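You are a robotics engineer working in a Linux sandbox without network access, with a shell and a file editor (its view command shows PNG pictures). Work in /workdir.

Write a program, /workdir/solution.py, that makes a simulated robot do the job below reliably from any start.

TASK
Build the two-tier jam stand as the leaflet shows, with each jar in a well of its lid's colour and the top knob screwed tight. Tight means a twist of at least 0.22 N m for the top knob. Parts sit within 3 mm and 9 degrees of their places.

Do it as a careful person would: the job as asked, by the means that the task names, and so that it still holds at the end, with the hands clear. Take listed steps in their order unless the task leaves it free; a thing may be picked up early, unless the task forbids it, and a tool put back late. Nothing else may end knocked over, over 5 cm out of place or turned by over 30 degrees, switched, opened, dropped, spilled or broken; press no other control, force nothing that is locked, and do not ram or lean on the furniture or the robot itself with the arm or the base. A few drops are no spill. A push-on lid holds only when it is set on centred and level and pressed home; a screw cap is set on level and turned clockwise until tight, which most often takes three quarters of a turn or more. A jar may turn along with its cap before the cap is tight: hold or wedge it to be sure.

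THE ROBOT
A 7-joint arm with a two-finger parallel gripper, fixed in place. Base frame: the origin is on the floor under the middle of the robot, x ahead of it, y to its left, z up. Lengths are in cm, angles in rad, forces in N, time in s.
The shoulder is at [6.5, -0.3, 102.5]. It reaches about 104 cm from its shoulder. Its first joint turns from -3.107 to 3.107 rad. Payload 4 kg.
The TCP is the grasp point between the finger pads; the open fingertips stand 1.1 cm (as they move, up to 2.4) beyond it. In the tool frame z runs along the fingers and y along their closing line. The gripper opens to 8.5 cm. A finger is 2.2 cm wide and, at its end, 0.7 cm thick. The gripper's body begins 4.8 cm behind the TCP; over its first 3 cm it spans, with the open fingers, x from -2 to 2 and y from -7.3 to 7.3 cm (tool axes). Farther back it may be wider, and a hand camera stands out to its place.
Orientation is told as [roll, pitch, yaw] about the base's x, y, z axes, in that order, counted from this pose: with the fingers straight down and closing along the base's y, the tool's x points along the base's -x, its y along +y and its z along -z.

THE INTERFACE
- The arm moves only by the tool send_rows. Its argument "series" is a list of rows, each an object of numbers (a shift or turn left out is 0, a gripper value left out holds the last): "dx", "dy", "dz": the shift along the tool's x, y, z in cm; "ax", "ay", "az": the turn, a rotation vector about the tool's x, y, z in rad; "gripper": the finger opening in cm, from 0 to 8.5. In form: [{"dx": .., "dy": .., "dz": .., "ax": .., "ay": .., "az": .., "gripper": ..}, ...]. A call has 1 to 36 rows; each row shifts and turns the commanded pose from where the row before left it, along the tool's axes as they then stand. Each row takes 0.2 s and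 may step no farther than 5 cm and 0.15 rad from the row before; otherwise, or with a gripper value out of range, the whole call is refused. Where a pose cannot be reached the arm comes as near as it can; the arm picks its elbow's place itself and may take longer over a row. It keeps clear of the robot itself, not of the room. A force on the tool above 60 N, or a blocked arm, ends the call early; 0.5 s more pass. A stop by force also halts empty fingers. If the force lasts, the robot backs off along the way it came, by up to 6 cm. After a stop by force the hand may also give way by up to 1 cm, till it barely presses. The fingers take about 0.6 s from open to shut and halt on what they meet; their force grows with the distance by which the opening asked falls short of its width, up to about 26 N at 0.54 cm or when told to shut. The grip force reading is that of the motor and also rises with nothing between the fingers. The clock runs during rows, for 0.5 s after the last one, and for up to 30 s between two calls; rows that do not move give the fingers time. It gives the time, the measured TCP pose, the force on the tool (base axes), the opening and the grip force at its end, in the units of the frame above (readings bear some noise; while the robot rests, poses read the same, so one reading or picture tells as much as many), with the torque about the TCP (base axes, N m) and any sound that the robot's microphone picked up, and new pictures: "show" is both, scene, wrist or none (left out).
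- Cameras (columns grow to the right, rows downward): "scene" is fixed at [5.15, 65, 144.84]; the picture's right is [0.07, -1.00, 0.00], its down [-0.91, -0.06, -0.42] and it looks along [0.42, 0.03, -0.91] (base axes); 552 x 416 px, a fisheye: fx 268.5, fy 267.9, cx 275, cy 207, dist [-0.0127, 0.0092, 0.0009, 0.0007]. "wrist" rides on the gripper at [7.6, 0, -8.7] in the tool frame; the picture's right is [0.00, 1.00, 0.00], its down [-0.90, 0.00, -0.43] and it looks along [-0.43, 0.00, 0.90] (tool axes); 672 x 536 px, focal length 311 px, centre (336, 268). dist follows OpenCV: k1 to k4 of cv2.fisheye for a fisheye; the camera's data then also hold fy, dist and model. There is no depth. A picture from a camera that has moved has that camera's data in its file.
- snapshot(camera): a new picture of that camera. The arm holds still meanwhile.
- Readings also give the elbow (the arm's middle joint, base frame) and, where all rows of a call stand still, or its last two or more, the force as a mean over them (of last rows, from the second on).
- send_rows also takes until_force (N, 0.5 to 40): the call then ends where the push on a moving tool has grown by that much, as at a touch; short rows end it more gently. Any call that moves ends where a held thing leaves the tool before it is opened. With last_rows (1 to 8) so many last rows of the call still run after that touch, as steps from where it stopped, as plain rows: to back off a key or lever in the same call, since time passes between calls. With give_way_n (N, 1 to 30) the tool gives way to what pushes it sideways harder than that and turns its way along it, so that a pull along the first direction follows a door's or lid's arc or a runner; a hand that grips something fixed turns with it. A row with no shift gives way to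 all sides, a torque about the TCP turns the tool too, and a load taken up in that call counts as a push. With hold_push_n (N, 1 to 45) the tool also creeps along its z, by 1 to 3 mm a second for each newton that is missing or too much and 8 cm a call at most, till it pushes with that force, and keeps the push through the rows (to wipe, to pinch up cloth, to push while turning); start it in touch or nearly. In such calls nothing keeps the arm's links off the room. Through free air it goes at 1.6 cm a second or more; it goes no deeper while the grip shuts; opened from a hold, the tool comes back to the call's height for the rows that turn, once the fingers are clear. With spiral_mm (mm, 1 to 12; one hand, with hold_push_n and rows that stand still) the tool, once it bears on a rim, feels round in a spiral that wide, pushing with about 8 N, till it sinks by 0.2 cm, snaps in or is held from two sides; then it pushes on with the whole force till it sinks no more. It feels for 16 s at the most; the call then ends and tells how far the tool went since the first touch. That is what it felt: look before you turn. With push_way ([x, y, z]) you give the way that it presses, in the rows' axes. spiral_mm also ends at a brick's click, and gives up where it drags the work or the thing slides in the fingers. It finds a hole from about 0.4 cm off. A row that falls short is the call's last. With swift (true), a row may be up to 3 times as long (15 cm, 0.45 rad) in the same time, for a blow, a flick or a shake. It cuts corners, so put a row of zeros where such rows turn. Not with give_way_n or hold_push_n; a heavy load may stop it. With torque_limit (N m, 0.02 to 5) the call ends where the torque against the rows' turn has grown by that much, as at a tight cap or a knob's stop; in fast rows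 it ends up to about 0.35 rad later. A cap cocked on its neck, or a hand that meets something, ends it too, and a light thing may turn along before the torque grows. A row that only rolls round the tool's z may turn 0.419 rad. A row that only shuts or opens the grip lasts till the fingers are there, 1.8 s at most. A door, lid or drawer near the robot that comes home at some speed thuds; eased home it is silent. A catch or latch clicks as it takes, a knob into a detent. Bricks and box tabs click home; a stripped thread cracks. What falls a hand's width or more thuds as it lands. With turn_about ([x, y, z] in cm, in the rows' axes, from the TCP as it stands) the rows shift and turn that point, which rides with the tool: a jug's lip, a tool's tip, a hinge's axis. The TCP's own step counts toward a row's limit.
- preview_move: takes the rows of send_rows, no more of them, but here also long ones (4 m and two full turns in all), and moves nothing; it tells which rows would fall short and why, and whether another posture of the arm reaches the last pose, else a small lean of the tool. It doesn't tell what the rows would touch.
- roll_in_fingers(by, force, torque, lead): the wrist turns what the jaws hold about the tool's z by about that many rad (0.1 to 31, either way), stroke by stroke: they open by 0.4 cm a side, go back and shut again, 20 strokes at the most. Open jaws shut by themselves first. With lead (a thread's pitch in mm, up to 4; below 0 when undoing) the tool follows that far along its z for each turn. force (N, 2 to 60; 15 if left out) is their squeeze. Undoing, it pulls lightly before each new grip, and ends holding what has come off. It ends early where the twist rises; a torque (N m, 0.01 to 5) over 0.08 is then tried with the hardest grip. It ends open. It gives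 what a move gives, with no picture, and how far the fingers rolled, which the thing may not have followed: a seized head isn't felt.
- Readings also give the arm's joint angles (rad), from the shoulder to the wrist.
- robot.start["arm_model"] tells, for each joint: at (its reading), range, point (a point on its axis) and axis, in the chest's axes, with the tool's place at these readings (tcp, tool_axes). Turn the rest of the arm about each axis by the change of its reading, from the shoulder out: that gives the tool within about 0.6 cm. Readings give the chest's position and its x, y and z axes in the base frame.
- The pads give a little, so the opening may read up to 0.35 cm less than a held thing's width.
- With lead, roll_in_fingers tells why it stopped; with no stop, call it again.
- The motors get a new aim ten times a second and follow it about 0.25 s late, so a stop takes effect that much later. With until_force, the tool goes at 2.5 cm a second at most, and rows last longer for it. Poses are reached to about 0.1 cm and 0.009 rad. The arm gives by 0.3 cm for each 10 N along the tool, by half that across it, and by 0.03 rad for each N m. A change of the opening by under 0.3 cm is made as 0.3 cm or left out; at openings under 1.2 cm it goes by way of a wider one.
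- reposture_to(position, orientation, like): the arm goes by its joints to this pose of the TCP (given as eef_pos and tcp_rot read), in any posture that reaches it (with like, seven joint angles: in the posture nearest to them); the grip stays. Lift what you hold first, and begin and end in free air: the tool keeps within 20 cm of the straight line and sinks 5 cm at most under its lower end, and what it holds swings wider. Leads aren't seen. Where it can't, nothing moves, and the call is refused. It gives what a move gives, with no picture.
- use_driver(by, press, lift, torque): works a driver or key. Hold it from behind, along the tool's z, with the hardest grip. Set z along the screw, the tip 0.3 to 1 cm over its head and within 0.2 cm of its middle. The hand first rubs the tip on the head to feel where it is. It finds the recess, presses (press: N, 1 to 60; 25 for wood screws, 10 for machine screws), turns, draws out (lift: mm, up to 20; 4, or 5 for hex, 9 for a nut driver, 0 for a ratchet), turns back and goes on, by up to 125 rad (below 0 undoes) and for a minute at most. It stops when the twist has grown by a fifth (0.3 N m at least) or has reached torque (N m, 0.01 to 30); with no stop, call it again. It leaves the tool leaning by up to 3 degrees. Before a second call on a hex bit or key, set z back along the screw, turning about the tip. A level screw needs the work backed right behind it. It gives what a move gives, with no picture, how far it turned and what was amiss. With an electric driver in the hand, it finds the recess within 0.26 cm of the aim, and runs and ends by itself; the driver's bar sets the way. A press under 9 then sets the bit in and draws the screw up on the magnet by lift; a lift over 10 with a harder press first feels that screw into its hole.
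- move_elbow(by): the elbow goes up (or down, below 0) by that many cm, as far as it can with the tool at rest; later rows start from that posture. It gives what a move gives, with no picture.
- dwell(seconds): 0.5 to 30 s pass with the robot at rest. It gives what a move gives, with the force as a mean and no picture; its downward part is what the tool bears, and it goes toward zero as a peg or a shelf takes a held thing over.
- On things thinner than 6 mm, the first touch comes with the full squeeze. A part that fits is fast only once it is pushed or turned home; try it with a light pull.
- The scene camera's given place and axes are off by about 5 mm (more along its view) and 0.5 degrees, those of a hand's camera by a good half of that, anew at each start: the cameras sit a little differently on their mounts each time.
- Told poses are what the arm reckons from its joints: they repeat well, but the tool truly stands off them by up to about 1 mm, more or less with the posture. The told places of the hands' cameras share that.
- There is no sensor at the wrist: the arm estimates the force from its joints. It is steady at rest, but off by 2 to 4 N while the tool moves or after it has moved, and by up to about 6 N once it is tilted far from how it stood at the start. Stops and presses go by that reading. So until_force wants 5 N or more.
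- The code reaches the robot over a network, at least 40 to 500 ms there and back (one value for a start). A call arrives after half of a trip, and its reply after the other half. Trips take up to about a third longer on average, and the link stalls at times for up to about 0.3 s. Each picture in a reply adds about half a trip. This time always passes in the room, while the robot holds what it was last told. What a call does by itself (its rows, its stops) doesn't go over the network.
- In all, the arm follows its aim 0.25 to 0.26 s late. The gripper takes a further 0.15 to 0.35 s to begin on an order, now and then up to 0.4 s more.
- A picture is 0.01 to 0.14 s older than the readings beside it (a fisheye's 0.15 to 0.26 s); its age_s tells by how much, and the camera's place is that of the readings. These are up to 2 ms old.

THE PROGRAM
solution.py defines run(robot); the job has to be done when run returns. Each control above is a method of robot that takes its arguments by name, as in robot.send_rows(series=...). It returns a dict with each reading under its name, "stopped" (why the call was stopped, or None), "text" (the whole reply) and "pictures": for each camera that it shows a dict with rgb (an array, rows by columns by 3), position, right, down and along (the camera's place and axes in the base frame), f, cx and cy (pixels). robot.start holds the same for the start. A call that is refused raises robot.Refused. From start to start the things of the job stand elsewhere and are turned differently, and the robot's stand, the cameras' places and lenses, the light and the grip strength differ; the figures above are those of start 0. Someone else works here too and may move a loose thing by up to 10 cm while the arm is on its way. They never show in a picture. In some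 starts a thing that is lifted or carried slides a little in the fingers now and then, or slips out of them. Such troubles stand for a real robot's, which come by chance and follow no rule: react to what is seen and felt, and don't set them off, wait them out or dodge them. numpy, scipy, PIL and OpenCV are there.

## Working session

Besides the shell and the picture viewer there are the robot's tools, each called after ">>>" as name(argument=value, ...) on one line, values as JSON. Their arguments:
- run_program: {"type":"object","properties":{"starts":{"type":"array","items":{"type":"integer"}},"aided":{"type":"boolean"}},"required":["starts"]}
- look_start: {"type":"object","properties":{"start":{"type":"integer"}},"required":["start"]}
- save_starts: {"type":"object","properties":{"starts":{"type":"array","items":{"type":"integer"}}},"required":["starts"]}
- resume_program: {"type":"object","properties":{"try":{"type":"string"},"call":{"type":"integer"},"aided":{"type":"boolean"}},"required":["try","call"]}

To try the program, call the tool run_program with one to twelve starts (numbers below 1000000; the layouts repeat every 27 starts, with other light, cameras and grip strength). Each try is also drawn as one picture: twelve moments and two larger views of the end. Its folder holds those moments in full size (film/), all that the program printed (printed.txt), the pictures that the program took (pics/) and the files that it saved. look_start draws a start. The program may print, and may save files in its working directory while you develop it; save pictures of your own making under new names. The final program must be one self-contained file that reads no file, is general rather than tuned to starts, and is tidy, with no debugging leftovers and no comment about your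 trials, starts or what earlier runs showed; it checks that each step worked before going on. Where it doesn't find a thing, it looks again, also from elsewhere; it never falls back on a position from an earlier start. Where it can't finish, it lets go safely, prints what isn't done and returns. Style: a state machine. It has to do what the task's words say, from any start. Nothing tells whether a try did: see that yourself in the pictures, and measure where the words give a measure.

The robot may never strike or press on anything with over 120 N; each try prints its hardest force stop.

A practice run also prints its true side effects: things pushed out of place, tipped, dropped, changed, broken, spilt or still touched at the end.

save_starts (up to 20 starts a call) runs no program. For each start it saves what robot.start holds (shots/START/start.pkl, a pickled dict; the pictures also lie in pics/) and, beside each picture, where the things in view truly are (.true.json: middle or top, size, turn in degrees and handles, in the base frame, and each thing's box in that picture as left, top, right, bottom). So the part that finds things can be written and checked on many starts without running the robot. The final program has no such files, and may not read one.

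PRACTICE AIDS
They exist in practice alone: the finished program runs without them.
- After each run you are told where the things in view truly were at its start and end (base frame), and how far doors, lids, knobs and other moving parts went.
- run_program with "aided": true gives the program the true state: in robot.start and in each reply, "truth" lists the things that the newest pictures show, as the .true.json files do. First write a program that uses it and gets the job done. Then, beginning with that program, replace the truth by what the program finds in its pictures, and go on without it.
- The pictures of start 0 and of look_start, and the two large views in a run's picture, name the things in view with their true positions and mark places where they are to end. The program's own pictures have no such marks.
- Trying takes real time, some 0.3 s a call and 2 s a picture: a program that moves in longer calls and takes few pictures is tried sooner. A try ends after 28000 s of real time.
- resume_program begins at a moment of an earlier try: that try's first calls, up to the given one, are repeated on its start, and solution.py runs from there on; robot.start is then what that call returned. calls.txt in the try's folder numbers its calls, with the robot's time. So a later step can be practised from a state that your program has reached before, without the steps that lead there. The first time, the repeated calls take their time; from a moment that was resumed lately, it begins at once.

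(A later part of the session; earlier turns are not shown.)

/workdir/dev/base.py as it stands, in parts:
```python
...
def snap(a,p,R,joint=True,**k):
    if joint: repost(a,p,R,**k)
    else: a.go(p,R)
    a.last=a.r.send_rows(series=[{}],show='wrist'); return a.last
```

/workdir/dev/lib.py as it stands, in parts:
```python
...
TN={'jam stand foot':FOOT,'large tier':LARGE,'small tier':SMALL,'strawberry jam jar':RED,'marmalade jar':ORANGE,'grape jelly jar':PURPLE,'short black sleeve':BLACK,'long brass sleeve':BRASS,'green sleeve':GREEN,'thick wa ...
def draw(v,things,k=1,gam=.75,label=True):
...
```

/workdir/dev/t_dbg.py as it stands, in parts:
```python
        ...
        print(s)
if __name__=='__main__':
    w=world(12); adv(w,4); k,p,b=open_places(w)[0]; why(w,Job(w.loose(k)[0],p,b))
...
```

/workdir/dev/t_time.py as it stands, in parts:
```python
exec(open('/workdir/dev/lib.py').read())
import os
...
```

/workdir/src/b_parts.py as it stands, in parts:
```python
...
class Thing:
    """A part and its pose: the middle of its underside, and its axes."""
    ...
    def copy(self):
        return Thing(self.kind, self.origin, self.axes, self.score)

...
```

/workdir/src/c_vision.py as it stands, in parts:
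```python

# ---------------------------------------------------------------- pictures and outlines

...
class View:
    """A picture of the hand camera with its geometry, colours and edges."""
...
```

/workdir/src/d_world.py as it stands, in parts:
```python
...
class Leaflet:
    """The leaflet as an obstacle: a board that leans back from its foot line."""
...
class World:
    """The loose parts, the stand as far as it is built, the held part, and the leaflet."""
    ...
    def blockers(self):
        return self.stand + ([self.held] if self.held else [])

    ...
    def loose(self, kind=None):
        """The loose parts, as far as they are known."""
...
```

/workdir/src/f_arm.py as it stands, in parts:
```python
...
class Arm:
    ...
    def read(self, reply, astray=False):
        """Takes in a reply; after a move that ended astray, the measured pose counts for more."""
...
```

```bash
cd /workdir; cat runs/014_start0/log.txt | cut -c1-220; head -190 runs/014_start1/log.txt | cut -c1-200; tail -1 runs/014_start1/log.txt
```

```text
SURVEY #0 t0.0 pose[25.21, 33.55, 103.76, 3.14, 0.0]
  pic 0
  pic 1
  pic 2
  pic 3
  pic 4
  pic 5
  pic 6
  pic 7
  pic 8
    mount [0.1561, 0.1934, -0.013, 0.0008, -0.0033, -0.0034] missing {} low []
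CHOOSE #19 t39.3 pose[53.78, -14.74, 108.0, -0.3, 0.6]
STUDY #19 t39.3 pose[53.78, -14.74, 108.0, -0.3, 0.6]
  pic 9
    stand True foot sup 0.73 cov 1.00 err[-0.36, 0.0, 0.0] tilt 0/0.0 dyaw -44.0
  pic 10
    stand True foot sup 0.45 cov 1.00 err[-0.36, 0.0, 0.0] tilt 0/0.0 dyaw -44.0
  pic 11
    stand True foot sup 0.58 cov 1.00 err[-0.36, 0.0, 0.0] tilt 0/0.0 dyaw -44.0
    mount [0.1445, 0.0342, -0.0528, -0.0007, -0.0033, -0.004] missing {} low []
    foot err[-0.22, -0.02, 0.0] tilt 0/0.0 dyaw 7.0
CHOOSE #26 t65.0 pose[44.68, 39.77, 102.02, 0.8, 0.6]
  JOB brass sleeve ASIDE from[38.3, 43.0, 74.0] score 0.77 to[28.0, 48.0, 74.0] grip h-0.00 t0.30 cpu 0.2
APPROACH #26 t65.0 pose[44.68, 39.77, 102.02, 0.8, 0.6]
  pic 12
    stand True foot sup 0.59 cov 1.00 err[-0.22, -0.02, 0.0] tilt 0/0.0 dyaw 7.0
  pic 13
    stand False foot sup -0.01 cov 0.63 err[-2.92, -7.62, 0.0] tilt 0/0.0 dyaw 10.0
    thing n/a score 0.49
FIND_STAND #32 t88.2 pose[38.1, 42.72, 83.78, 0.93, 0.3]
  pic 14
    stand False foot sup 0.01 cov 1.00 err[-2.92, -7.62, 0.0] tilt 0/0.0 dyaw 10.0
STUDY #35 t96.0 pose[30.44, 25.04, 108.0, 0.8, 0.7]
  pic 15
    stand True foot sup 0.70 cov 1.00 err[-0.22, -0.08, 0.0] tilt 0/0.0 dyaw -41.0
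  pic 16
    stand True foot sup 0.71 cov 1.00 err[-0.22, -0.08, 0.0] tilt 0/0.0 dyaw -41.0
  pic 17
    stand True foot sup 0.73 cov 1.00 err[-0.22, -0.08, 0.0] tilt 0/0.0 dyaw -41.0
    mount [0.2124, 0.1486, -0.1365, 0.0042, -0.0028, -0.0044] missing {'brass sleeve': 1} low []
    foot err[-0.16, -0.1, 0.0] tilt 0/0.0 dyaw 2.5
CHOOSE #43 t118.8 pose[47.77, 47.04, 102.01, 0.84, 0.6]
  JOB black sleeve  from[8.3, 58.0, 74.0] score 0.76 to[53.1, 53.0, 76.0] grip h-0.53 t0.93 cpu 2.4
APPROACH #43 t118.8 pose[47.77, 47.04, 102.01, 0.84, 0.6]
  pic 18
    stand True foot sup 0.90 cov 0.59 err[0.32, -0.16, 0.0] tilt 0/0.0 dyaw 2.5
  pic 19
    stand None foot sup 0.00 cov 0.00 err[0.32, -0.16, 0.0] tilt 0/0.0 dyaw 2.5
    thing err[-0.03, -0.2, 0.0] tilt 0/0.0 score 0.81
GRASP #49 t146.7 pose[7.94, 56.89, 83.3, 1.01, 0.93]
    width 2.4
CARRY #54 t157.1 pose[7.91, 56.9, 77.65, 1.01, 0.93]
ALIGN #56 t167.5 pose[49.6, 50.34, 98.04, 0.58, 0.93]
  pic 20
    load err[-0.13, -0.19, 0.12] tilt 0/0.4 sup 0.69 cov 0.61
    stand False foot sup -0.02 cov 0.49 err[0.32, -0.16, 0.0] tilt 0/0.0 dyaw 2.5
FIND_STAND #57 t168.3 pose[49.6, 50.34, 98.04, 0.58, 0.93]
    REFUSED reposture_to it found no way there; nothing moved
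  pic 21
    stand True foot sup 0.42 cov 1.00 err[0.32, -0.16, 0.0] tilt 0/0.0 dyaw 2.5
STUDY #61 t174.8 pose[33.55, 30.64, 107.99, 0.84, 0.7]
    REFUSED reposture_to it found no way there; nothing moved
  pic 22
    stand True foot sup 0.62 cov 0.60 err[-0.1, -0.13, 0.0] tilt 0/0.0 dyaw 2.5
  pic 23
    stand True foot sup 0.48 cov 0.62 err[-0.1, -0.13, 0.0] tilt 0/0.0 dyaw 2.5
  pic 24
    stand True foot sup 0.64 cov 0.75 err[-0.1, -0.13, 0.0] tilt 0/0.0 dyaw 2.5
    mount [0.0775, 0.0858, 0.0455, 0.0024, -0.0019, 0.0032] missing {} low [('brass sleeve', 0.52)]
    foot err[-0.11, -0.04, 0.0] tilt 0/0.0 dyaw -0.5
CHOOSE #69 t197.9 pose[47.87, 47.0, 102.0, 0.84, 0.6]
  JOB brass sleeve ASIDE from[38.4, 42.9, 74.0] score 0.52 to[24.0, 48.0, 74.0] grip h0.00 t0.30 cpu 0.3
APPROACH #69 t197.9 pose[47.87, 47.0, 102.0, 0.84, 0.6]
    #72 send_rows t205.6 pos[38.13, 42.57, 106.03] F[1.4, 2.6, 0.9] M[-0.3, 0.44, -0.03] w8.53 None ['heard: thud'] 
  pic 25
    stand True foot sup 0.70 cov 1.00 err[-0.11, -0.04, 0.0] tilt 0/0.0 dyaw -0.5
  pic 26
    stand None foot sup 0.71 cov 0.21 err[-0.11, -0.04, 0.0] tilt 0/0.0 dyaw -0.5
    thing n/a score 0.62
GRASP #75 t213.0 pose[38.14, 42.77, 83.8, 0.92, 0.3]
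    width 2.43
CARRY #79 t220.6 pose[38.14, 42.77, 80.2, 0.92, 0.3]
ALIGN #80 t223.9 pose[23.9, 47.71, 80.83, 1.21, 0.3]
  pic 27
    load n/a sup 0.48 cov 0.47
LOWER #82 t226.2 pose[23.93, 47.74, 80.96, 1.21, 0.28]
RELEASE #83 t228.0 pose[23.93, 47.73, 79.32, 1.21, 0.28]
  pic 28
    placed brass sleeve n/a
CHOOSE #86 t231.6 pose[23.92, 47.72, 83.43, 1.21, 0.28]
  JOB foot ASIDE from[53.2, 53.1, 74.0] score 0.50 to[45.7, 47.1, 74.0] grip h-0.14 t0.30 cpu 0.6
APPROACH #86 t231.6 pose[23.92, 47.72, 83.43, 1.21, 0.28]
  pic 29
    stand True foot sup 0.83 cov 1.00 n/a
  pic 30
    stand True foot sup 0.78 cov 1.00 n/a
    thing n/a score 0.50
GRASP #92 t246.1 pose[52.93, 52.83, 99.22, 0.71, 0.3]
    width 1.0
CARRY #96 t254.9 pose[52.89, 52.73, 91.42, 0.71, 0.29]
ALIGN #97 t258.8 pose[45.45, 46.87, 93.73, 0.87, 0.31]
  pic 31
    load n/a sup 0.71 cov 0.63
  pic 32
    load n/a sup 0.86 cov 0.56
  pic 33
    load n/a sup 0.86 cov 0.56
    #103 send_rows t266.4 pos[45.65, 46.95, 97.36] F[0.7, 1.3, 3.8] M[-0.48, 0.32, 0.1] w0.0 stopped in row 4: the held thing left the tool; the commanded pose is now the measured one [] 
RECOVER #103 t266.4 pose[45.65, 46.95, 97.36, 0.87, 0.35]
GIVE_UP #103 t266.4 pose[45.65, 46.95, 97.36, 0.87, 0.35]
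END real 234 cpu 41 {'SURVEY': 1, 'CHOOSE': 5, 'STUDY': 3, 'APPROACH': 4, 'FIND_STAND': 2, 'GRASP': 3, 'CARRY': 3, 'ALIGN': 3, 'LOWER': 1, 'RELEASE': 1, 'RECOVER': 1, 'GIVE_UP': 1}
SURVEY #0 t0.0 pose[48.63, -9.86, 106.42, -3.14, 0.0]
  pic 0
  pic 1
  pic 2
  pic 3
  pic 4
  pic 5
  pic 6
  pic 7
  pic 8
  pic 9
    mount [0.0451, 0.3516, -0.2397, -0.0024, -0.0029, 0.0013] missing {} low []
CHOOSE #21 t48.2 pose[49.95, -23.86, 107.99, -0.5, 0.6]
STUDY #21 t48.2 pose[49.95, -23.86, 107.99, -0.5, 0.6]
  pic 10
    stand True foot sup 0.71 cov 1.00 err[0.03, -0.06, 0.0] tilt 0/0.0 dyaw -36.0
  pic 11
    stand True foot sup 0.65 cov 1.00 err[0.03, -0.06, 0.0] tilt 0/0.0 dyaw -36.0
  pic 12
    stand True foot sup 0.71 cov 1.00 err[0.03, -0.06, 0.0] tilt 0/0.0 dyaw -36.0
    mount [0.0596, 0.2681, -0.2636, -0.0036, -0.0029, 0.002] missing {} low []
    foot err[0.11, -0.11, 0.0] tilt 0/0.0 dyaw 4.5
CHOOSE #28 t76.0 pose[47.65, 18.93, 102.01, 0.43, 0.6]
  JOB small tier ASIDE from[73.8, 14.5, 74.0] score 0.74 to[74.0, 0.0, 74.0] grip h0.59 t0.30 cpu 0.7
APPROACH #28 t76.0 pose[47.65, 18.93, 102.01, 0.43, 0.6]
  pic 13
    stand True foot sup 0.85 cov 0.36 err[0.11, -0.11, 0.0] tilt 0/0.0 dyaw 4.5
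  pic 14
    stand None foot sup 0.28 cov 0.07 err[0.11, -0.11, 0.0] tilt 0/0.0 dyaw 4.5
    thing err[0.12, -0.14, 0.0] tilt 0/0.0 dyaw -0.6 score 0.69
GRASP #34 t106.6 pose[73.61, 14.23, 83.57, 0.79, 0.3]
    width 2.48
CARRY #39 t115.7 pose[73.59, 14.22, 79.1, 0.79, 0.3]
ALIGN #40 t119.0 pose[73.64, -0.1, 79.72, 0.26, 0.3]
  pic 15
    load err[0.01, -0.16, 0.01] tilt 0/0.6 dyaw -0.3 sup 0.58 cov 0.56
LOWER #42 t120.8 pose[73.65, -0.05, 79.69, 0.26, 0.29]
RELEASE #43 t122.6 pose[73.65, -0.04, 78.06, 0.26, 0.29]
  pic 16
    placed small tier err[0.02, -0.08, 0.0] tilt 0/0.0 dyaw -0.2
CHOOSE #46 t125.9 pose[73.66, -0.02, 80.89, 0.26, 0.29]
  JOB black sleeve  from[30.1, 19.2, 74.0] score 0.60 to[55.0, 22.2, 76.0] grip h1.35 t0.93 cpu 1.2
APPROACH #46 t125.9 pose[73.66, -0.02, 80.89, 0.26, 0.29]
  pic 17
    stand None foot sup 0.00 cov 0.00 err[0.11, -0.11, 0.0] tilt 0/0.0 dyaw 4.5
  pic 18
    stand None foot sup 0.02 cov 0.00 err[0.11, -0.11, 0.0] tilt 0/0.0 dyaw 4.5
    thing err[0.12, -0.02, 0.0] tilt 0/0.0 score 0.79
GRASP #52 t144.5 pose[30.48, 18.1, 83.3, 1.99, 0.93]
    width 2.4
CARRY #57 t154.1 pose[30.54, 18.21, 77.64, 1.99, 0.93]
ALIGN #58 t161.3 pose[53.38, 17.8, 98.05, 1.21, 0.93]
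  pic 19
    load err[0.05, -0.15, 0.01] tilt 0/0.2 sup 0.59 cov 0.59
    stand True foot sup 0.56 cov 0.42 err[0.11, -0.11, 0.0] tilt 0/0.0 dyaw 4.5
    post err[0.11, -0.12, 0.0] tilt 0/0.0 dyaw 4.5 sup 0.56 cov 0.42
LOWER #60 t163.8 pose[54.59, 21.28, 98.0, 1.21, 0.93]
RELEASE #62 t174.1 pose[54.58, 21.28, 78.67, 1.21, 0.93]
  pic 20
    placed black sleeve err[0.01, -0.12, 0.0] tilt 0/0.0
CHOOSE #65 t180.0 pose[54.59, 21.31, 98.05, 1.21, 0.93]
  JOB large tier  from[35.2, 53.6, 74.0] score 0.69 to[55.0, 22.2, 78.0] grip h-0.29 t0.93 cpu 1.2
APPROACH #65 t180.0 pose[54.59, 21.31, 98.05, 1.21, 0.93]
  pic 21
    stand None foot sup 0.00 cov 0.00 err[0.11, -0.12, 0.0] tilt 0/0.0 dyaw 4.5
  pic 22
    stand None foot sup 0.00 cov 0.00 err[0.11, -0.12, 0.0] tilt 0/0.0 dyaw 4.5
    thing err[0.08, -0.13, 0.0] tilt 0/0.0 dyaw -0.0 score 0.69
GRASP #71 t196.1 pose[34.44, 52.88, 83.3, 0.78, 0.93]
    width 2.48
CARRY #76 t204.9 pose[34.44, 52.81, 78.39, 0.78, 0.93]
ALIGN #78 t215.1 pose[45.27, 33.62, 98.81, -0.86, 0.93]
  pic 23
    load err[-0.04, 0.03, 0.13] tilt 0/0.2 dyaw -0.3 sup 0.68 cov 0.54
    stand None foot sup 0.21 cov 0.11 err[0.11, -0.12, 0.0] tilt 0/0.0 dyaw 4.5
    post err[0.07, -0.14, 0.0] tilt 0/0.0 dyaw 4.5 sup 0.21 cov 0.11
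LOWER #80 t219.8 pose[54.37, 22.98, 98.76, -0.86, 0.93]
    #81 send_rows t223.1 pos[54.36, 23.03, 94.92] F[-0.1, 0.7, -0.7] M[0.01, 0.11, -0.33] w2.48 stopped in row 13: the force on the tool changed by as much as was asked; the commanded pose now lies on
CARRY #82 t224.8 pose[54.42, 22.84, 98.72, -0.87, 0.93]
ALIGN #83 t228.4 pose[45.26, 33.65, 98.77, -0.86, 0.93]
  pic 24
    load err[-0.05, -0.02, 0.1] tilt 0/0.2 dyaw 0.3 sup 0.68 cov 0.54
    stand None foot sup 0.20 cov 0.16 err[0.07, -0.14, 0.0] tilt 0/0.0 dyaw 4.5
    post err[0.1, -0.14, 0.0] tilt 0/0.0 dyaw 4.5 sup 0.20 cov 0.16
LOWER #85 t233.1 pose[54.41, 22.93, 98.75, -0.86, 0.93]
RELEASE #87 t242.6 pose[54.37, 22.99, 81.41, -0.86, 0.93]
  pic 25
    placed large tier err[0.1, -0.14, 0.0] tilt 0/0.0 dyaw 0.4
CHOOSE #90 t248.9 pose[54.38, 22.98, 98.81, -0.86, 0.93]
  JOB red jar  from[42.6, 12.5, 74.0] score 0.76 to[61.6, 27.8, 78.7] grip h0.00 t0.15 cpu 0.3
APPROACH #90 t248.9 pose[54.38, 22.98, 98.81, -0.86, 0.93]
  pic 26
    stand True large tier sup 0.65 cov 0.77 err[0.1, -0.14, 0.0] tilt 0/0.0 dyaw 0.4
  pic 27
    stand True large tier sup 0.57 cov 0.33 err[0.1, -0.14, 0.0] tilt 0/0.0 dyaw 0.4
    thing err[0.03, -0.11, 0.0] tilt 0/0.0 score 0.80
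GRASP #96 t269.7 pose[42.54, 12.6, 83.35, 0.33, 0.15]
    width 4.12
CARRY #101 t278.9 pose[42.51, 12.46, 78.77, 0.33, 0.15]
ALIGN #103 t288.4 pose[61.52, 27.77, 84.2, 0.2, 0.15]
  pic 28
    load err[0.16, -0.09, 0.19] tilt 0/3.5 sup 0.89 cov 0.46
    stand None large tier sup 0.52 cov 0.25 err[0.1, -0.14, 0.0] tilt 0/0.0 dyaw 0.4
    tier err[0.09, -0.16, -0.0] tilt 0/0.7 dyaw 0.6 sup 0.54 cov 0.24
  pic 29
    load err[0.11, -0.06, 0.23] tilt 3/1.3 sup 0.94 cov 0.46
    stand None large tier sup 0.53 cov 0.24 err[0.09, -0.16, -0.0] tilt 0/0.7 dyaw 0.6
    tier err[0.09, -0.15, -0.01] tilt 0/0.9 dyaw 0.5 sup 0.54 cov 0.24
LOWER #107 t292.7 pose[61.29, 27.8, 84.14, 0.2, 0.23]
RELEASE #108 t294.5 pose[61.3, 27.81, 82.5, 0.2, 0.23]
  pic 30
    placed red jar err[-0.09, -0.13, 0.21] tilt 1/0.9
CHOOSE #111 t298.0 pose[61.3, 27.8, 86.79, 0.2, 0.23]
  JOB orange jar  from[61.3, 7.0, 74.0] score 0.72 to[63.7, 21.5, 78.7] grip h1.06 t0.45 cpu 0.2
APPROACH #111 t298.0 pose[61.3, 27.8, 86.79, 0.2, 0.23]
  pic 31
    stand True large tier sup 0.59 cov 0.88 err[0.09, -0.15, -0.01] tilt 1/0.9 dyaw 0.5
  pic 32
    stand True large tier sup 0.51 cov 0.41 err[0.09, -0.15, -0.01] tilt 1/0.9 dyaw 0.5
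    thing err[0.03, -0.12, 0.0] tilt 0/0.0 score 0.85
GRASP #117 t314.1 pose[61.17, 6.55, 83.48, 1.17, 0.45]
    width 4.16
CARRY #122 t323.3 pose[61.14, 6.56, 78.88, 1.18, 0.45]
ALIGN #123 t327.5 pose[63.59, 21.01, 84.29, 1.41, 0.45]
  pic 33
    load err[0.11, -0.03, 0.04] tilt 0/0.9 sup 0.83 cov 0.53
    stand True large tier sup 0.43 cov 0.39 err[0.09, -0.15, -0.01] tilt 1/0.9 dyaw 0.5
    tier err[0.11, -0.09, 0.02] tilt 1/0.4 dyaw -0.5 sup 0.63 cov 0.38
LOWER #125 t329.4 pose[63.5, 20.9, 84.2, 1.41, 0.44]
RELEASE #126 t331.2 pose[63.5, 20.9, 82.55, 1.41, 0.44]
  pic 34
    placed orange jar err[0.07, 0.17, 0.17] tilt 2/0.4
CHOOSE #129 t334.4 pose[63.5, 20.9, 86.85, 1.41, 0.44]
  JOB orange jar  from[60.7, -2.5, 74.0] score 0.73 to[55.8, 30.9, 78.7] grip h0.00 t0.00 cpu 0.3
APPROACH #129 t334.4 pose[63.5, 20.9, 86.85, 1.41, 0.44]
  pic 35
    stand True large tier sup 0.66 cov 0.75 err[0.11, -0.09, 0.02] tilt 2/0.4 dyaw 0.5
  pic 36
    stand None foot sup 0.09 cov 0.04 err[0.1, -0.14, 0.0] tilt 0/0.0 dyaw 4.5
    thing err[0.01, -0.17, 0.0] tilt 0/0.0 score 0.70
GRASP #135 t350.6 pose[60.82, -2.52, 83.22, -0.05, -0.0]
    width 4.16
CARRY #140 t359.5 pose[60.73, -2.56, 78.64, -0.05, 0.0]
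ALIGN #142 t369.2 pose[55.85, 30.87, 84.03, 0.29, 0.0]
  pic 37
    load err[0.2, -0.09, 0.18] tilt 0/5.4 sup 0.73 cov 0.47
    stand True large tier sup 0.55 cov 0.33 err[-0.02, -0.24, 0.02] tilt 2/0.4 dyaw 0.4
    tier err[0.03, -0.12, 0.03] tilt 2/0.5 dyaw -0.2 sup 0.68 cov 0.32
  pic 38
    load err[0.22, -0.02, 0.19] tilt 6/0.4 sup 0.74 cov 0.50
    stand True large tier sup 0.65 cov 0.31 err[0.03, -0.12, 0.03] tilt 2/0.5 dyaw -0.2
    tier err[0.07, -0.11, 0.04] tilt 2/0.8 dyaw -0.4 sup 0.69 cov 0.30
LOWER #146 t374.0 pose[55.6, 30.83, 83.81, 0.29, 0.09]
RELEASE #147 t375.7 pose[55.61, 30.81, 82.19, 0.29, 0.09]
  pic 39
    placed orange jar err[-0.25, -0.06, 0.2] tilt 2/0.8
CHOOSE #150 t379.2 pose[55.61, 30.8, 86.47, 0.29, 0.09]
  JOB red jar  from[36.2, 22.9, 74.0] score 0.83 to[60.4, 15.4, 78.7] grip h0.00 t0.00 cpu 0.3
APPROACH #150 t379.2 pose[55.61, 30.8, 86.47, 0.29, 0.09]
  pic 40
    stand True large tier sup 0.51 cov 0.57 err[0.07, -0.11, 0.04] tilt 2/0.8 dyaw 2.6
  pic 41
    stand None large tier sup 0.34 cov 0.18 err[0.07, -0.11, 0.04] tilt 2/0.8 dyaw 2.6
    thing err[0.14, -0.06, 0.0] tilt 0/0.0 score 0.81
GRASP #156 t392.8 pose[36.26, 23.05, 83.21, 0.65, 0.0]
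    width 4.12
CARRY #161 t401.5 pose[36.23, 22.83, 78.62, 0.65, -0.0]
ALIGN #162 t409.5 pose[60.42, 15.4, 84.02, 0.28, -0.0]
  pic 42
    load err[0.22, -0.03, 0.21] tilt 0/4.9 sup 0.78 cov 0.46
    stand True large tier sup 0.40 cov 0.35 err[0.38, 0.14, 0.04] tilt 2/0.8 dyaw 2.5
    tier err[0.36, 0.14, 0.04] tilt 2/0.2 dyaw 2.5 sup 0.42 cov 0.34
  pic 43
    load err[0.09, -0.09, 0.15] tilt 5/1.5 sup 0.82 cov 0.46
    stand False large tier sup 0.37 cov 0.32 err[0.36, 0.14, 0.04] tilt 2/0.2 dyaw 2.5
FIND_STAND #165 t412.6 pose[60.35, 15.62, 83.85, 0.27, 0.09]
  pic 44
    stand True large tier sup 0.56 cov 0.53 err[-0.2, -0.23, 0.04] tilt 2/0.2 dyaw 2.1
STUDY #168 t420.3 pose[37.88, 14.43, 108.01, 0.43, 0.7]
  pic 45
    stand None foot sup 0.10 cov 0.22 err[-0.27, -0.41, -0.0] tilt 0/0.0 dyaw 3.9
    foot err[-0.27, -0.41, -0.0] tilt 0/0.0 dyaw 3.9
FIND_STAND #172 t431.8 pose[46.93, 24.08, 96.98, -0.28, 0.93]
  pic 46
    stand True large tier sup 0.55 cov 0.51 err[-0.2, -0.23, 0.04] tilt 2/0.2 dyaw 2.1
STUDY #175 t442.9 pose[37.91, 14.37, 108.0, 0.42, 0.7]
  pic 47
    stand None foot sup 0.03 cov 0.22 err[-0.27, -0.41, -0.0] tilt 0/0.0 dyaw 3.9
    foot err[-0.27, -0.41, -0.0] tilt 0/0.0 dyaw 3.9
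FIND_STAND #179 t454.1 pose[46.93, 24.07, 96.99, -0.28, 0.93]
END real 1714 cpu 110 {'SURVEY': 1, 'CHOOSE': 8, 'STUDY': 61, 'APPROACH': 7, 'GRASP': 7, 'CARRY': 8, 'ALIGN': 8, 'LOWER': 7, 'RELEASE': 6, 'FIND_STAND': 60}
```

```bash
cd /workdir && cat > dev/snap.py <<'EOF'
exec(open('/workdir/dev/lib.py').read())
_C={}
def snaps(run):
    if run not in _C: _C[run]=pickle.load(open(glob.glob(f'/workdir/runs/{run}*/snaps.pkl')[0] if '_' not in run else f'/workdir/runs/{run}/snaps.pkl','rb'))
    return _C[run]
def reply_of(d):
    rep=dict(d['reply']); p=dict(rep['pictures']['wrist']); p['rgb']=cv2.imdecode(p['rgb'],1); rep['pictures']={'wrist':p}; return rep
def load(run,i,mount=None):
    d=snaps(run)[i]; w=World()
    if mount: w.mount=mount
    else: w.mount.offset=d['offset'].copy(); w.mount.cast=d['cast']
    w.stand=[Thing(*t) for t in d['stand']]; w.guesses=[Thing(*t) for t in d['guesses']]; w.held=d['held'] and Thing(*d['held']); w.area=d['area']
    if d['leaflet']: w.leaflet=Leaflet.__new__(Leaflet); w.leaflet.__dict__=dict(d['leaflet'])
    rep=reply_of(d); v=View(rep,w.mount); v.blockers=w.blockers(); v.reply=rep
    return w,v
def truths(v):
    T=v.reply.get('truth') or []; T=T['things'] if isinstance(T,dict) else T
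    return [t for t in T if t['name'] in TN]
def true_of(v,thing):
    T=[t for t in truths(v) if TN[t['name']]==thing.kind]
    return min(T,key=lambda t:np.linalg.norm(np.array(t['centre'])-thing.middle)) if T else None
def sheet(ims,cols=2,name='a'):
    ims=list(ims)
    while len(ims)%cols: ims.append(np.zeros_like(ims[0]))
    cv2.imwrite(f'/workdir/pics/{name}.png',np.vstack([np.hstack(ims[i:i+cols]) for i in range(0,len(ims),cols)]))
def label(im,s): cv2.putText(im,str(s),(8,22),0,.7,(0,255,255),2); return im
if __name__=='__main__' and len(sys.argv)>2:
    out=[]
    for a in sys.argv[2:]:
        w,v=load(sys.argv[1],int(a.rstrip('r'))); out.append(label(draw(v,[] if a[-1]=='r' else w.blockers()+w.loose(),label=False),a))
    sheet(out,2 if len(out)<5 else 3)
EOF
python dev/snap.py 014_start1 23 28 37 42 43 45
```

```text
(no output)
```

View /workdir/pics/a.png

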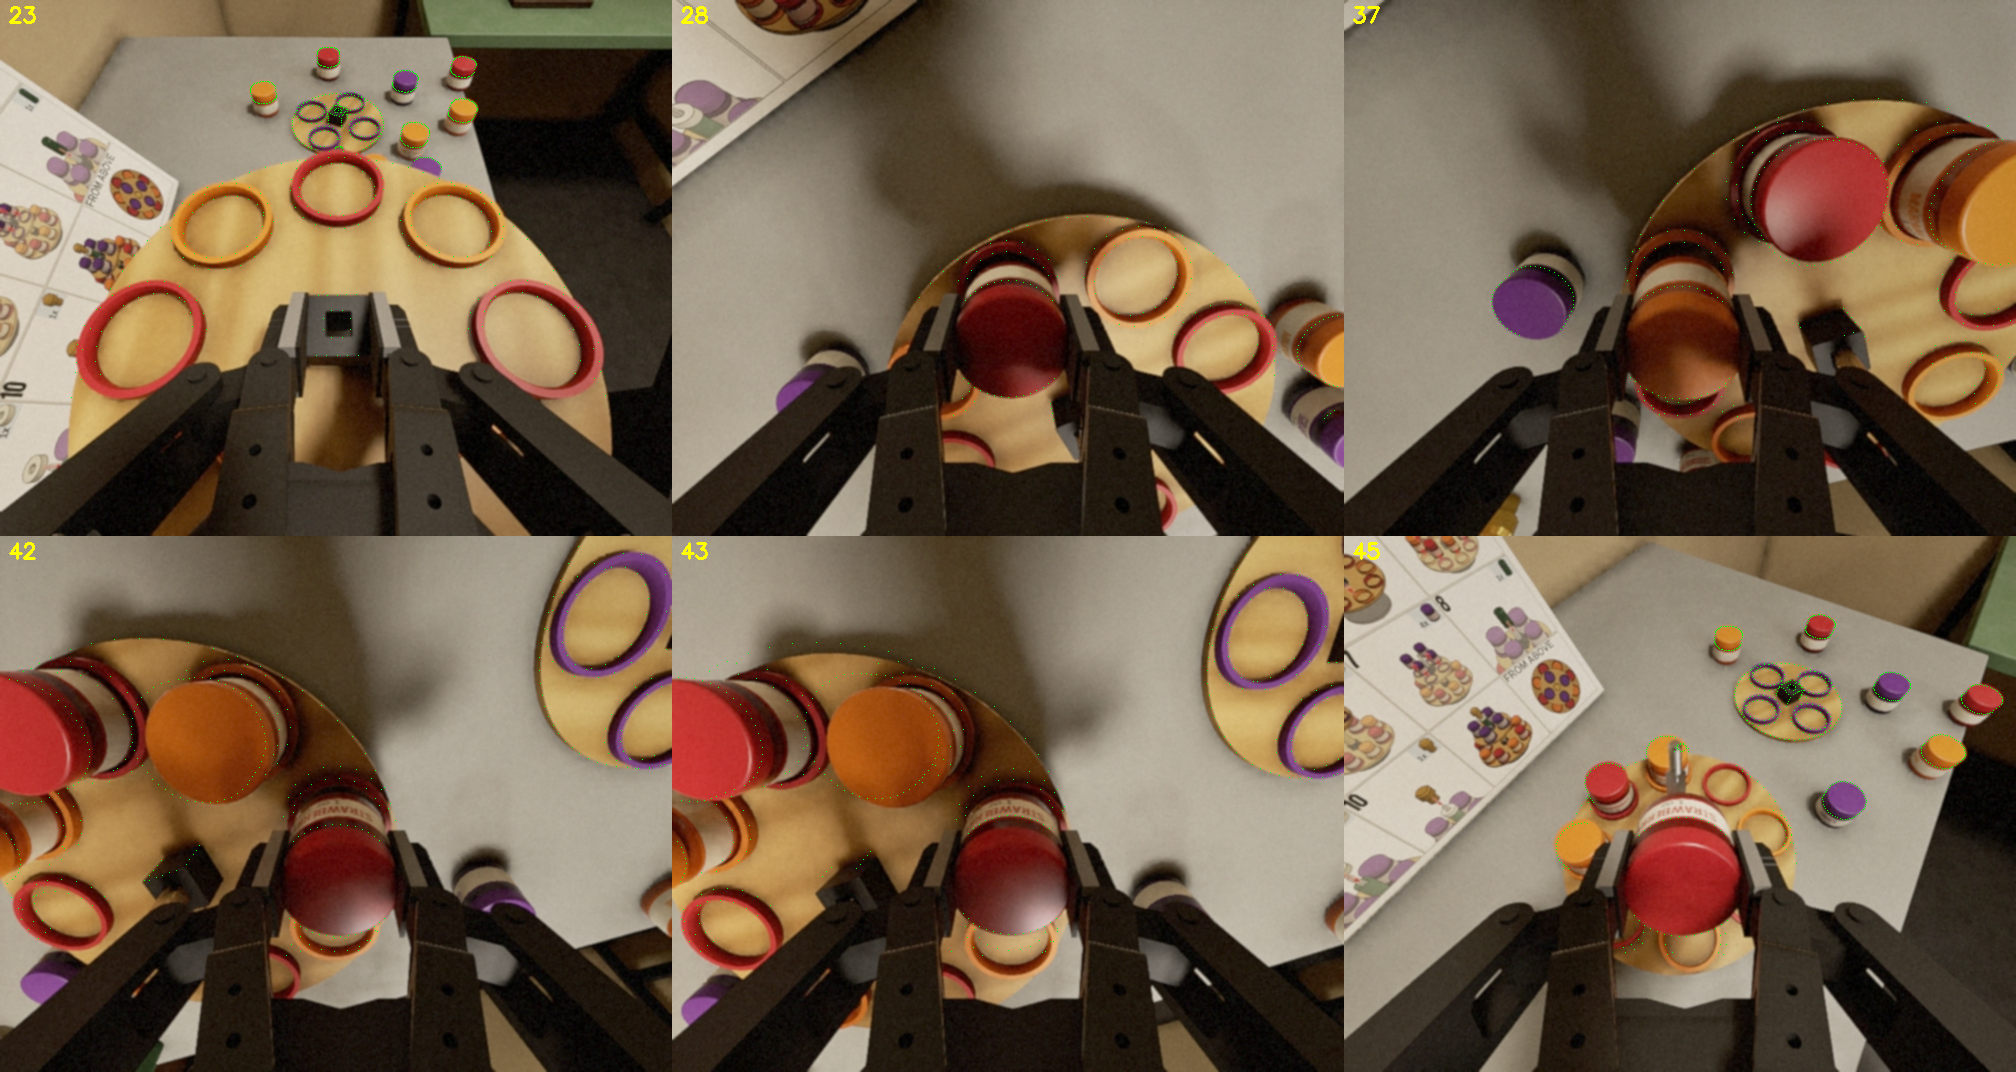

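```bash
cd /workdir && python dev/snap.py 014_start0 20 27 30 31 32 33; sed -n '90,104p' runs/014_start0/calls.txt | cut -c1-250
```

```text
90 246.1 s send_rows
91 248.6 s send_rows
92 252.6 s send_rows
93 253.8 s send_rows
94 254.9 s send_rows
95 258.8 s send_rows
96 260.3 s send_rows
97 262.0 s send_rows
98 262.8 s send_rows
99 264.3 s send_rows
100 265.1 s send_rows
101 266.4 s send_rows
```

View /workdir/pics/a.png

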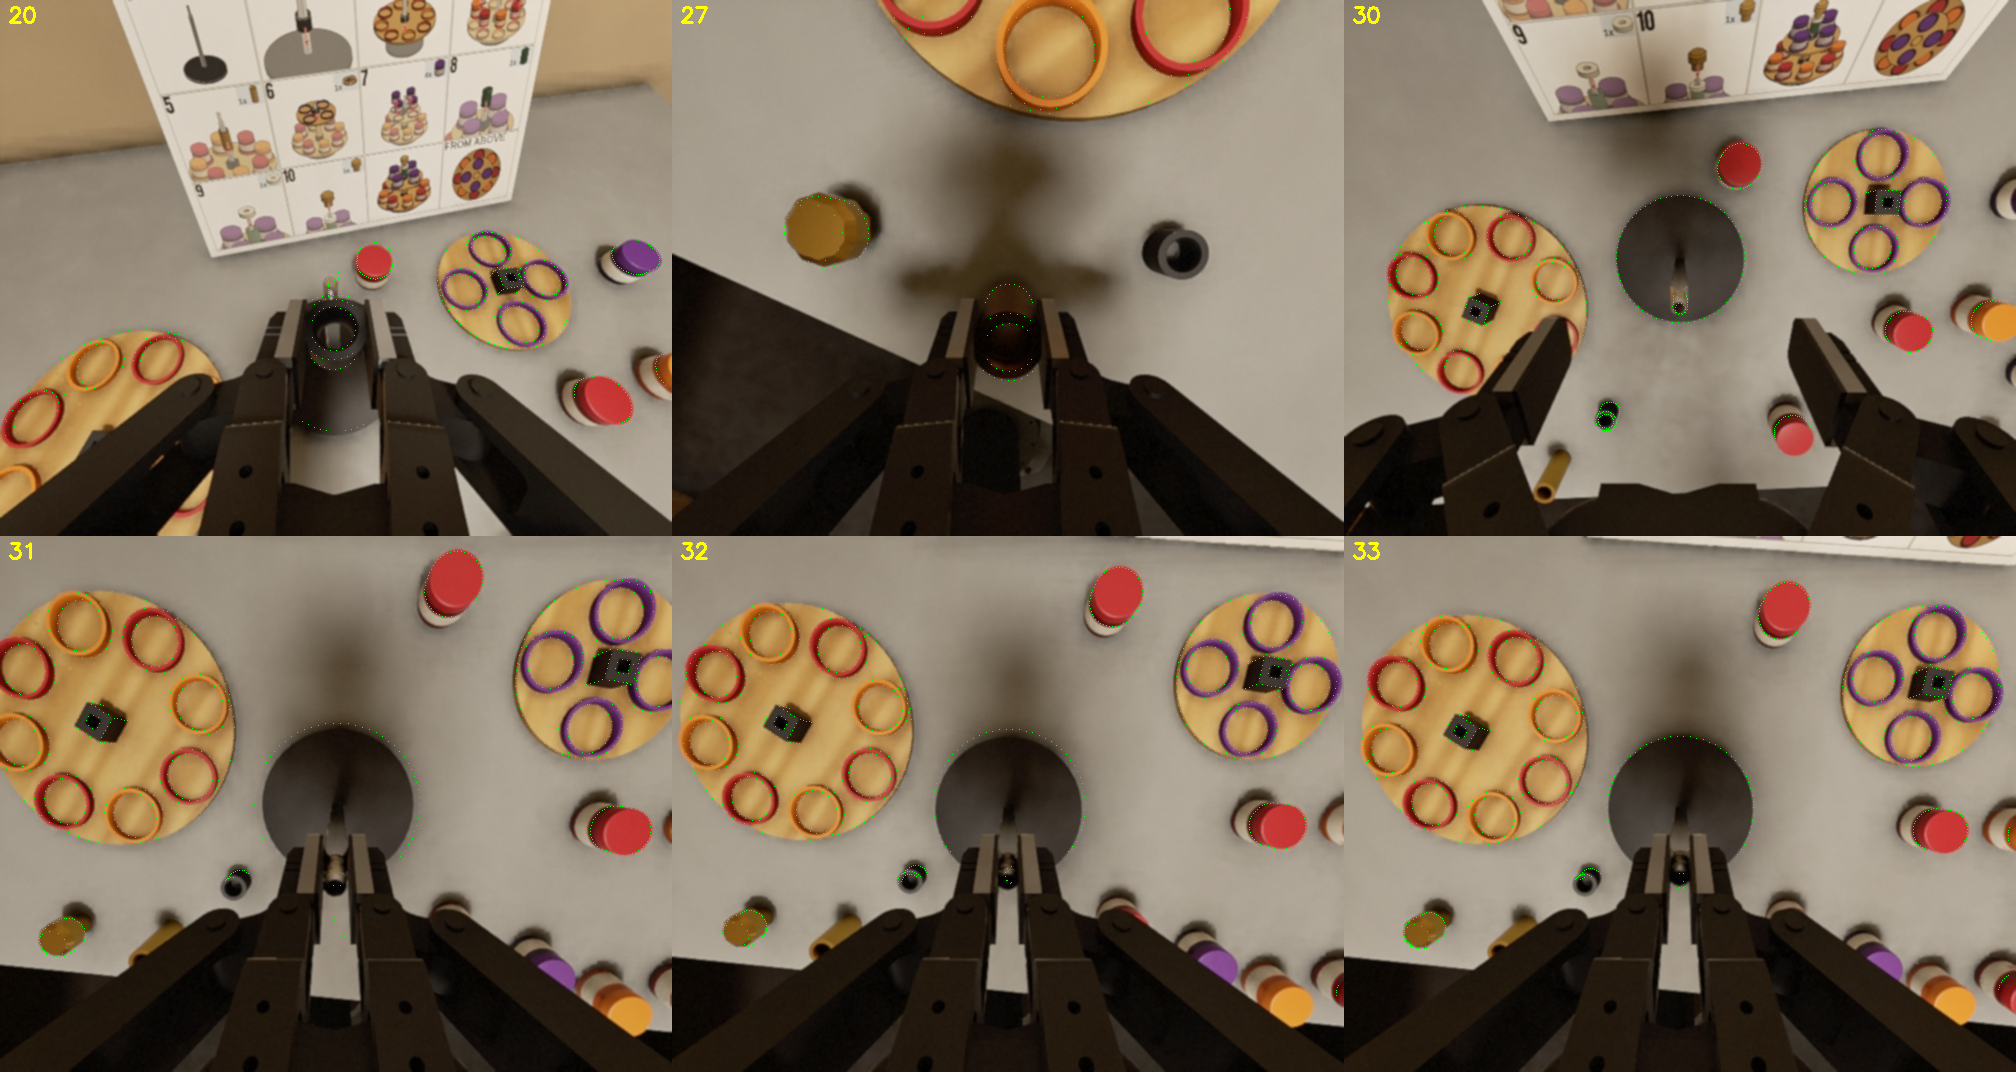

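```bash
cd /workdir && cat > /tmp/t.py <<'EOF'
__name__='x'
exec(open('/workdir/dev/snap.py').read())
for i in (29,30,31,32,33): r=snaps('014_start0')[i]['reply']; print(i,r['eef_pos'],r['contact_force'],r.get('mean force'),r['moment'],r['grip_width'],r['grip_force'])
for i in (21,22,23,24,25,27,28): r=snaps('014_start1')[i]['reply']; print(i,r['eef_pos'],r['contact_force'],r.get('mean force'),r['moment'],r['grip_width'],r['grip_force'])
print(snaps('014_start1')[28]['reply']['text'])
out=[]
for run,i in (('014_start1',37),('014_start1',42),('014_start1',33),('014_start1',32),('014_start1',36),('014_start1',27)):
    w,v=load(run,i); im=((v.rgb/255)**.6*255).astype(np.uint8)[:,:,::-1]
    out.append(cv2.resize(im[200:440,216:456],None,fx=2.7,fy=2.7,interpolation=cv2.INTER_CUBIC))
sheet(out,3)
EOF
python /tmp/t.py
```

```text
29 [52.96, 52.87, 105.99] [0.6, -0.9, 1.5] [0.58, -0.88, 1.62] [-0.04, 0.17, 0.04] 8.48 0.0
30 [52.93, 52.81, 99.25] [1.4, -1.2, 3.0] [1.56, -1.35, 3.07] [0.1, 0.53, 0.32] 8.48 0.0
31 [45.49, 46.89, 93.87] [0.4, 0.2, -14.7] [0.63, -0.31, -13.86] [-0.18, 0.28, -0.2] 1.0 25.8
32 [45.06, 46.33, 95.51] [2.1, 2.0, -14.0] [2.19, 2.19, -14.44] [-0.48, 0.53, -0.24] 0.76 25.4
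33 [45.49, 46.84, 96.43] [1.8, 2.9, -14.9] [1.26, 2.28, -14.26] [-0.61, 0.35, -0.24] 0.76 26.6
21 [34.43, 52.87, 105.98] [1.4, 1.3, 3.2] [1.32, 1.38, 3.19] [-0.53, 0.43, -0.07] 8.48 0.1
22 [34.43, 52.86, 83.29] [2.0, 0.9, 3.0] [2.07, 0.97, 3.0] [-0.59, 0.49, -0.01] 8.48 0.1
23 [45.35, 33.64, 98.79] [1.4, 1.5, -1.0] [1.31, 1.56, -1.02] [-0.09, 0.31, -0.5] 2.48 21.7
24 [45.25, 33.68, 98.76] [0.4, 2.1, -1.5] [0.42, 2.06, -1.54] [-0.16, 0.08, -0.29] 2.48 21.6
25 [54.49, 22.9, 98.76] [1.5, 0.1, 0.5] [1.55, 0.08, 0.51] [0.07, 0.24, -0.29] 3.44 0.0
27 [42.49, 12.56, 83.35] [-0.3, -0.2, 0.9] [-0.31, -0.23, 0.94] [-0.06, -0.03, -0.05] 8.52 0.0
28 [61.53, 27.75, 84.2] [1.1, -1.0, 0.3] [1.17, -0.98, 0.29] [-0.04, 0.2, -0.17] 4.12 21.5
time_s: 289.2
eef_pos: [61.53, 27.75, 84.2]
tcp_rot: [0.002, 0.15, -2.941]
contact_force: [1.1, -1.0, 0.3]
mean force: [1.17, -0.98, 0.29]
moment: [-0.04, 0.2, -0.17]
grip_width: 4.12
grip_force: 21.5
joint angles: [0.504, 0.82, 0.042, 1.3, 0.016, 0.878, -0.286]
elbow: [33.19, 14.39, 131.2]
joints allow a turn about the tool's z of: [3.316, -4.014]
chest position: [0.0, -0.01, 102.5]
chest axes: [[1.0, 0.0, 0.0], [0.0, 1.0, 0.0], [0.0, 0.0, 1.0]]
```

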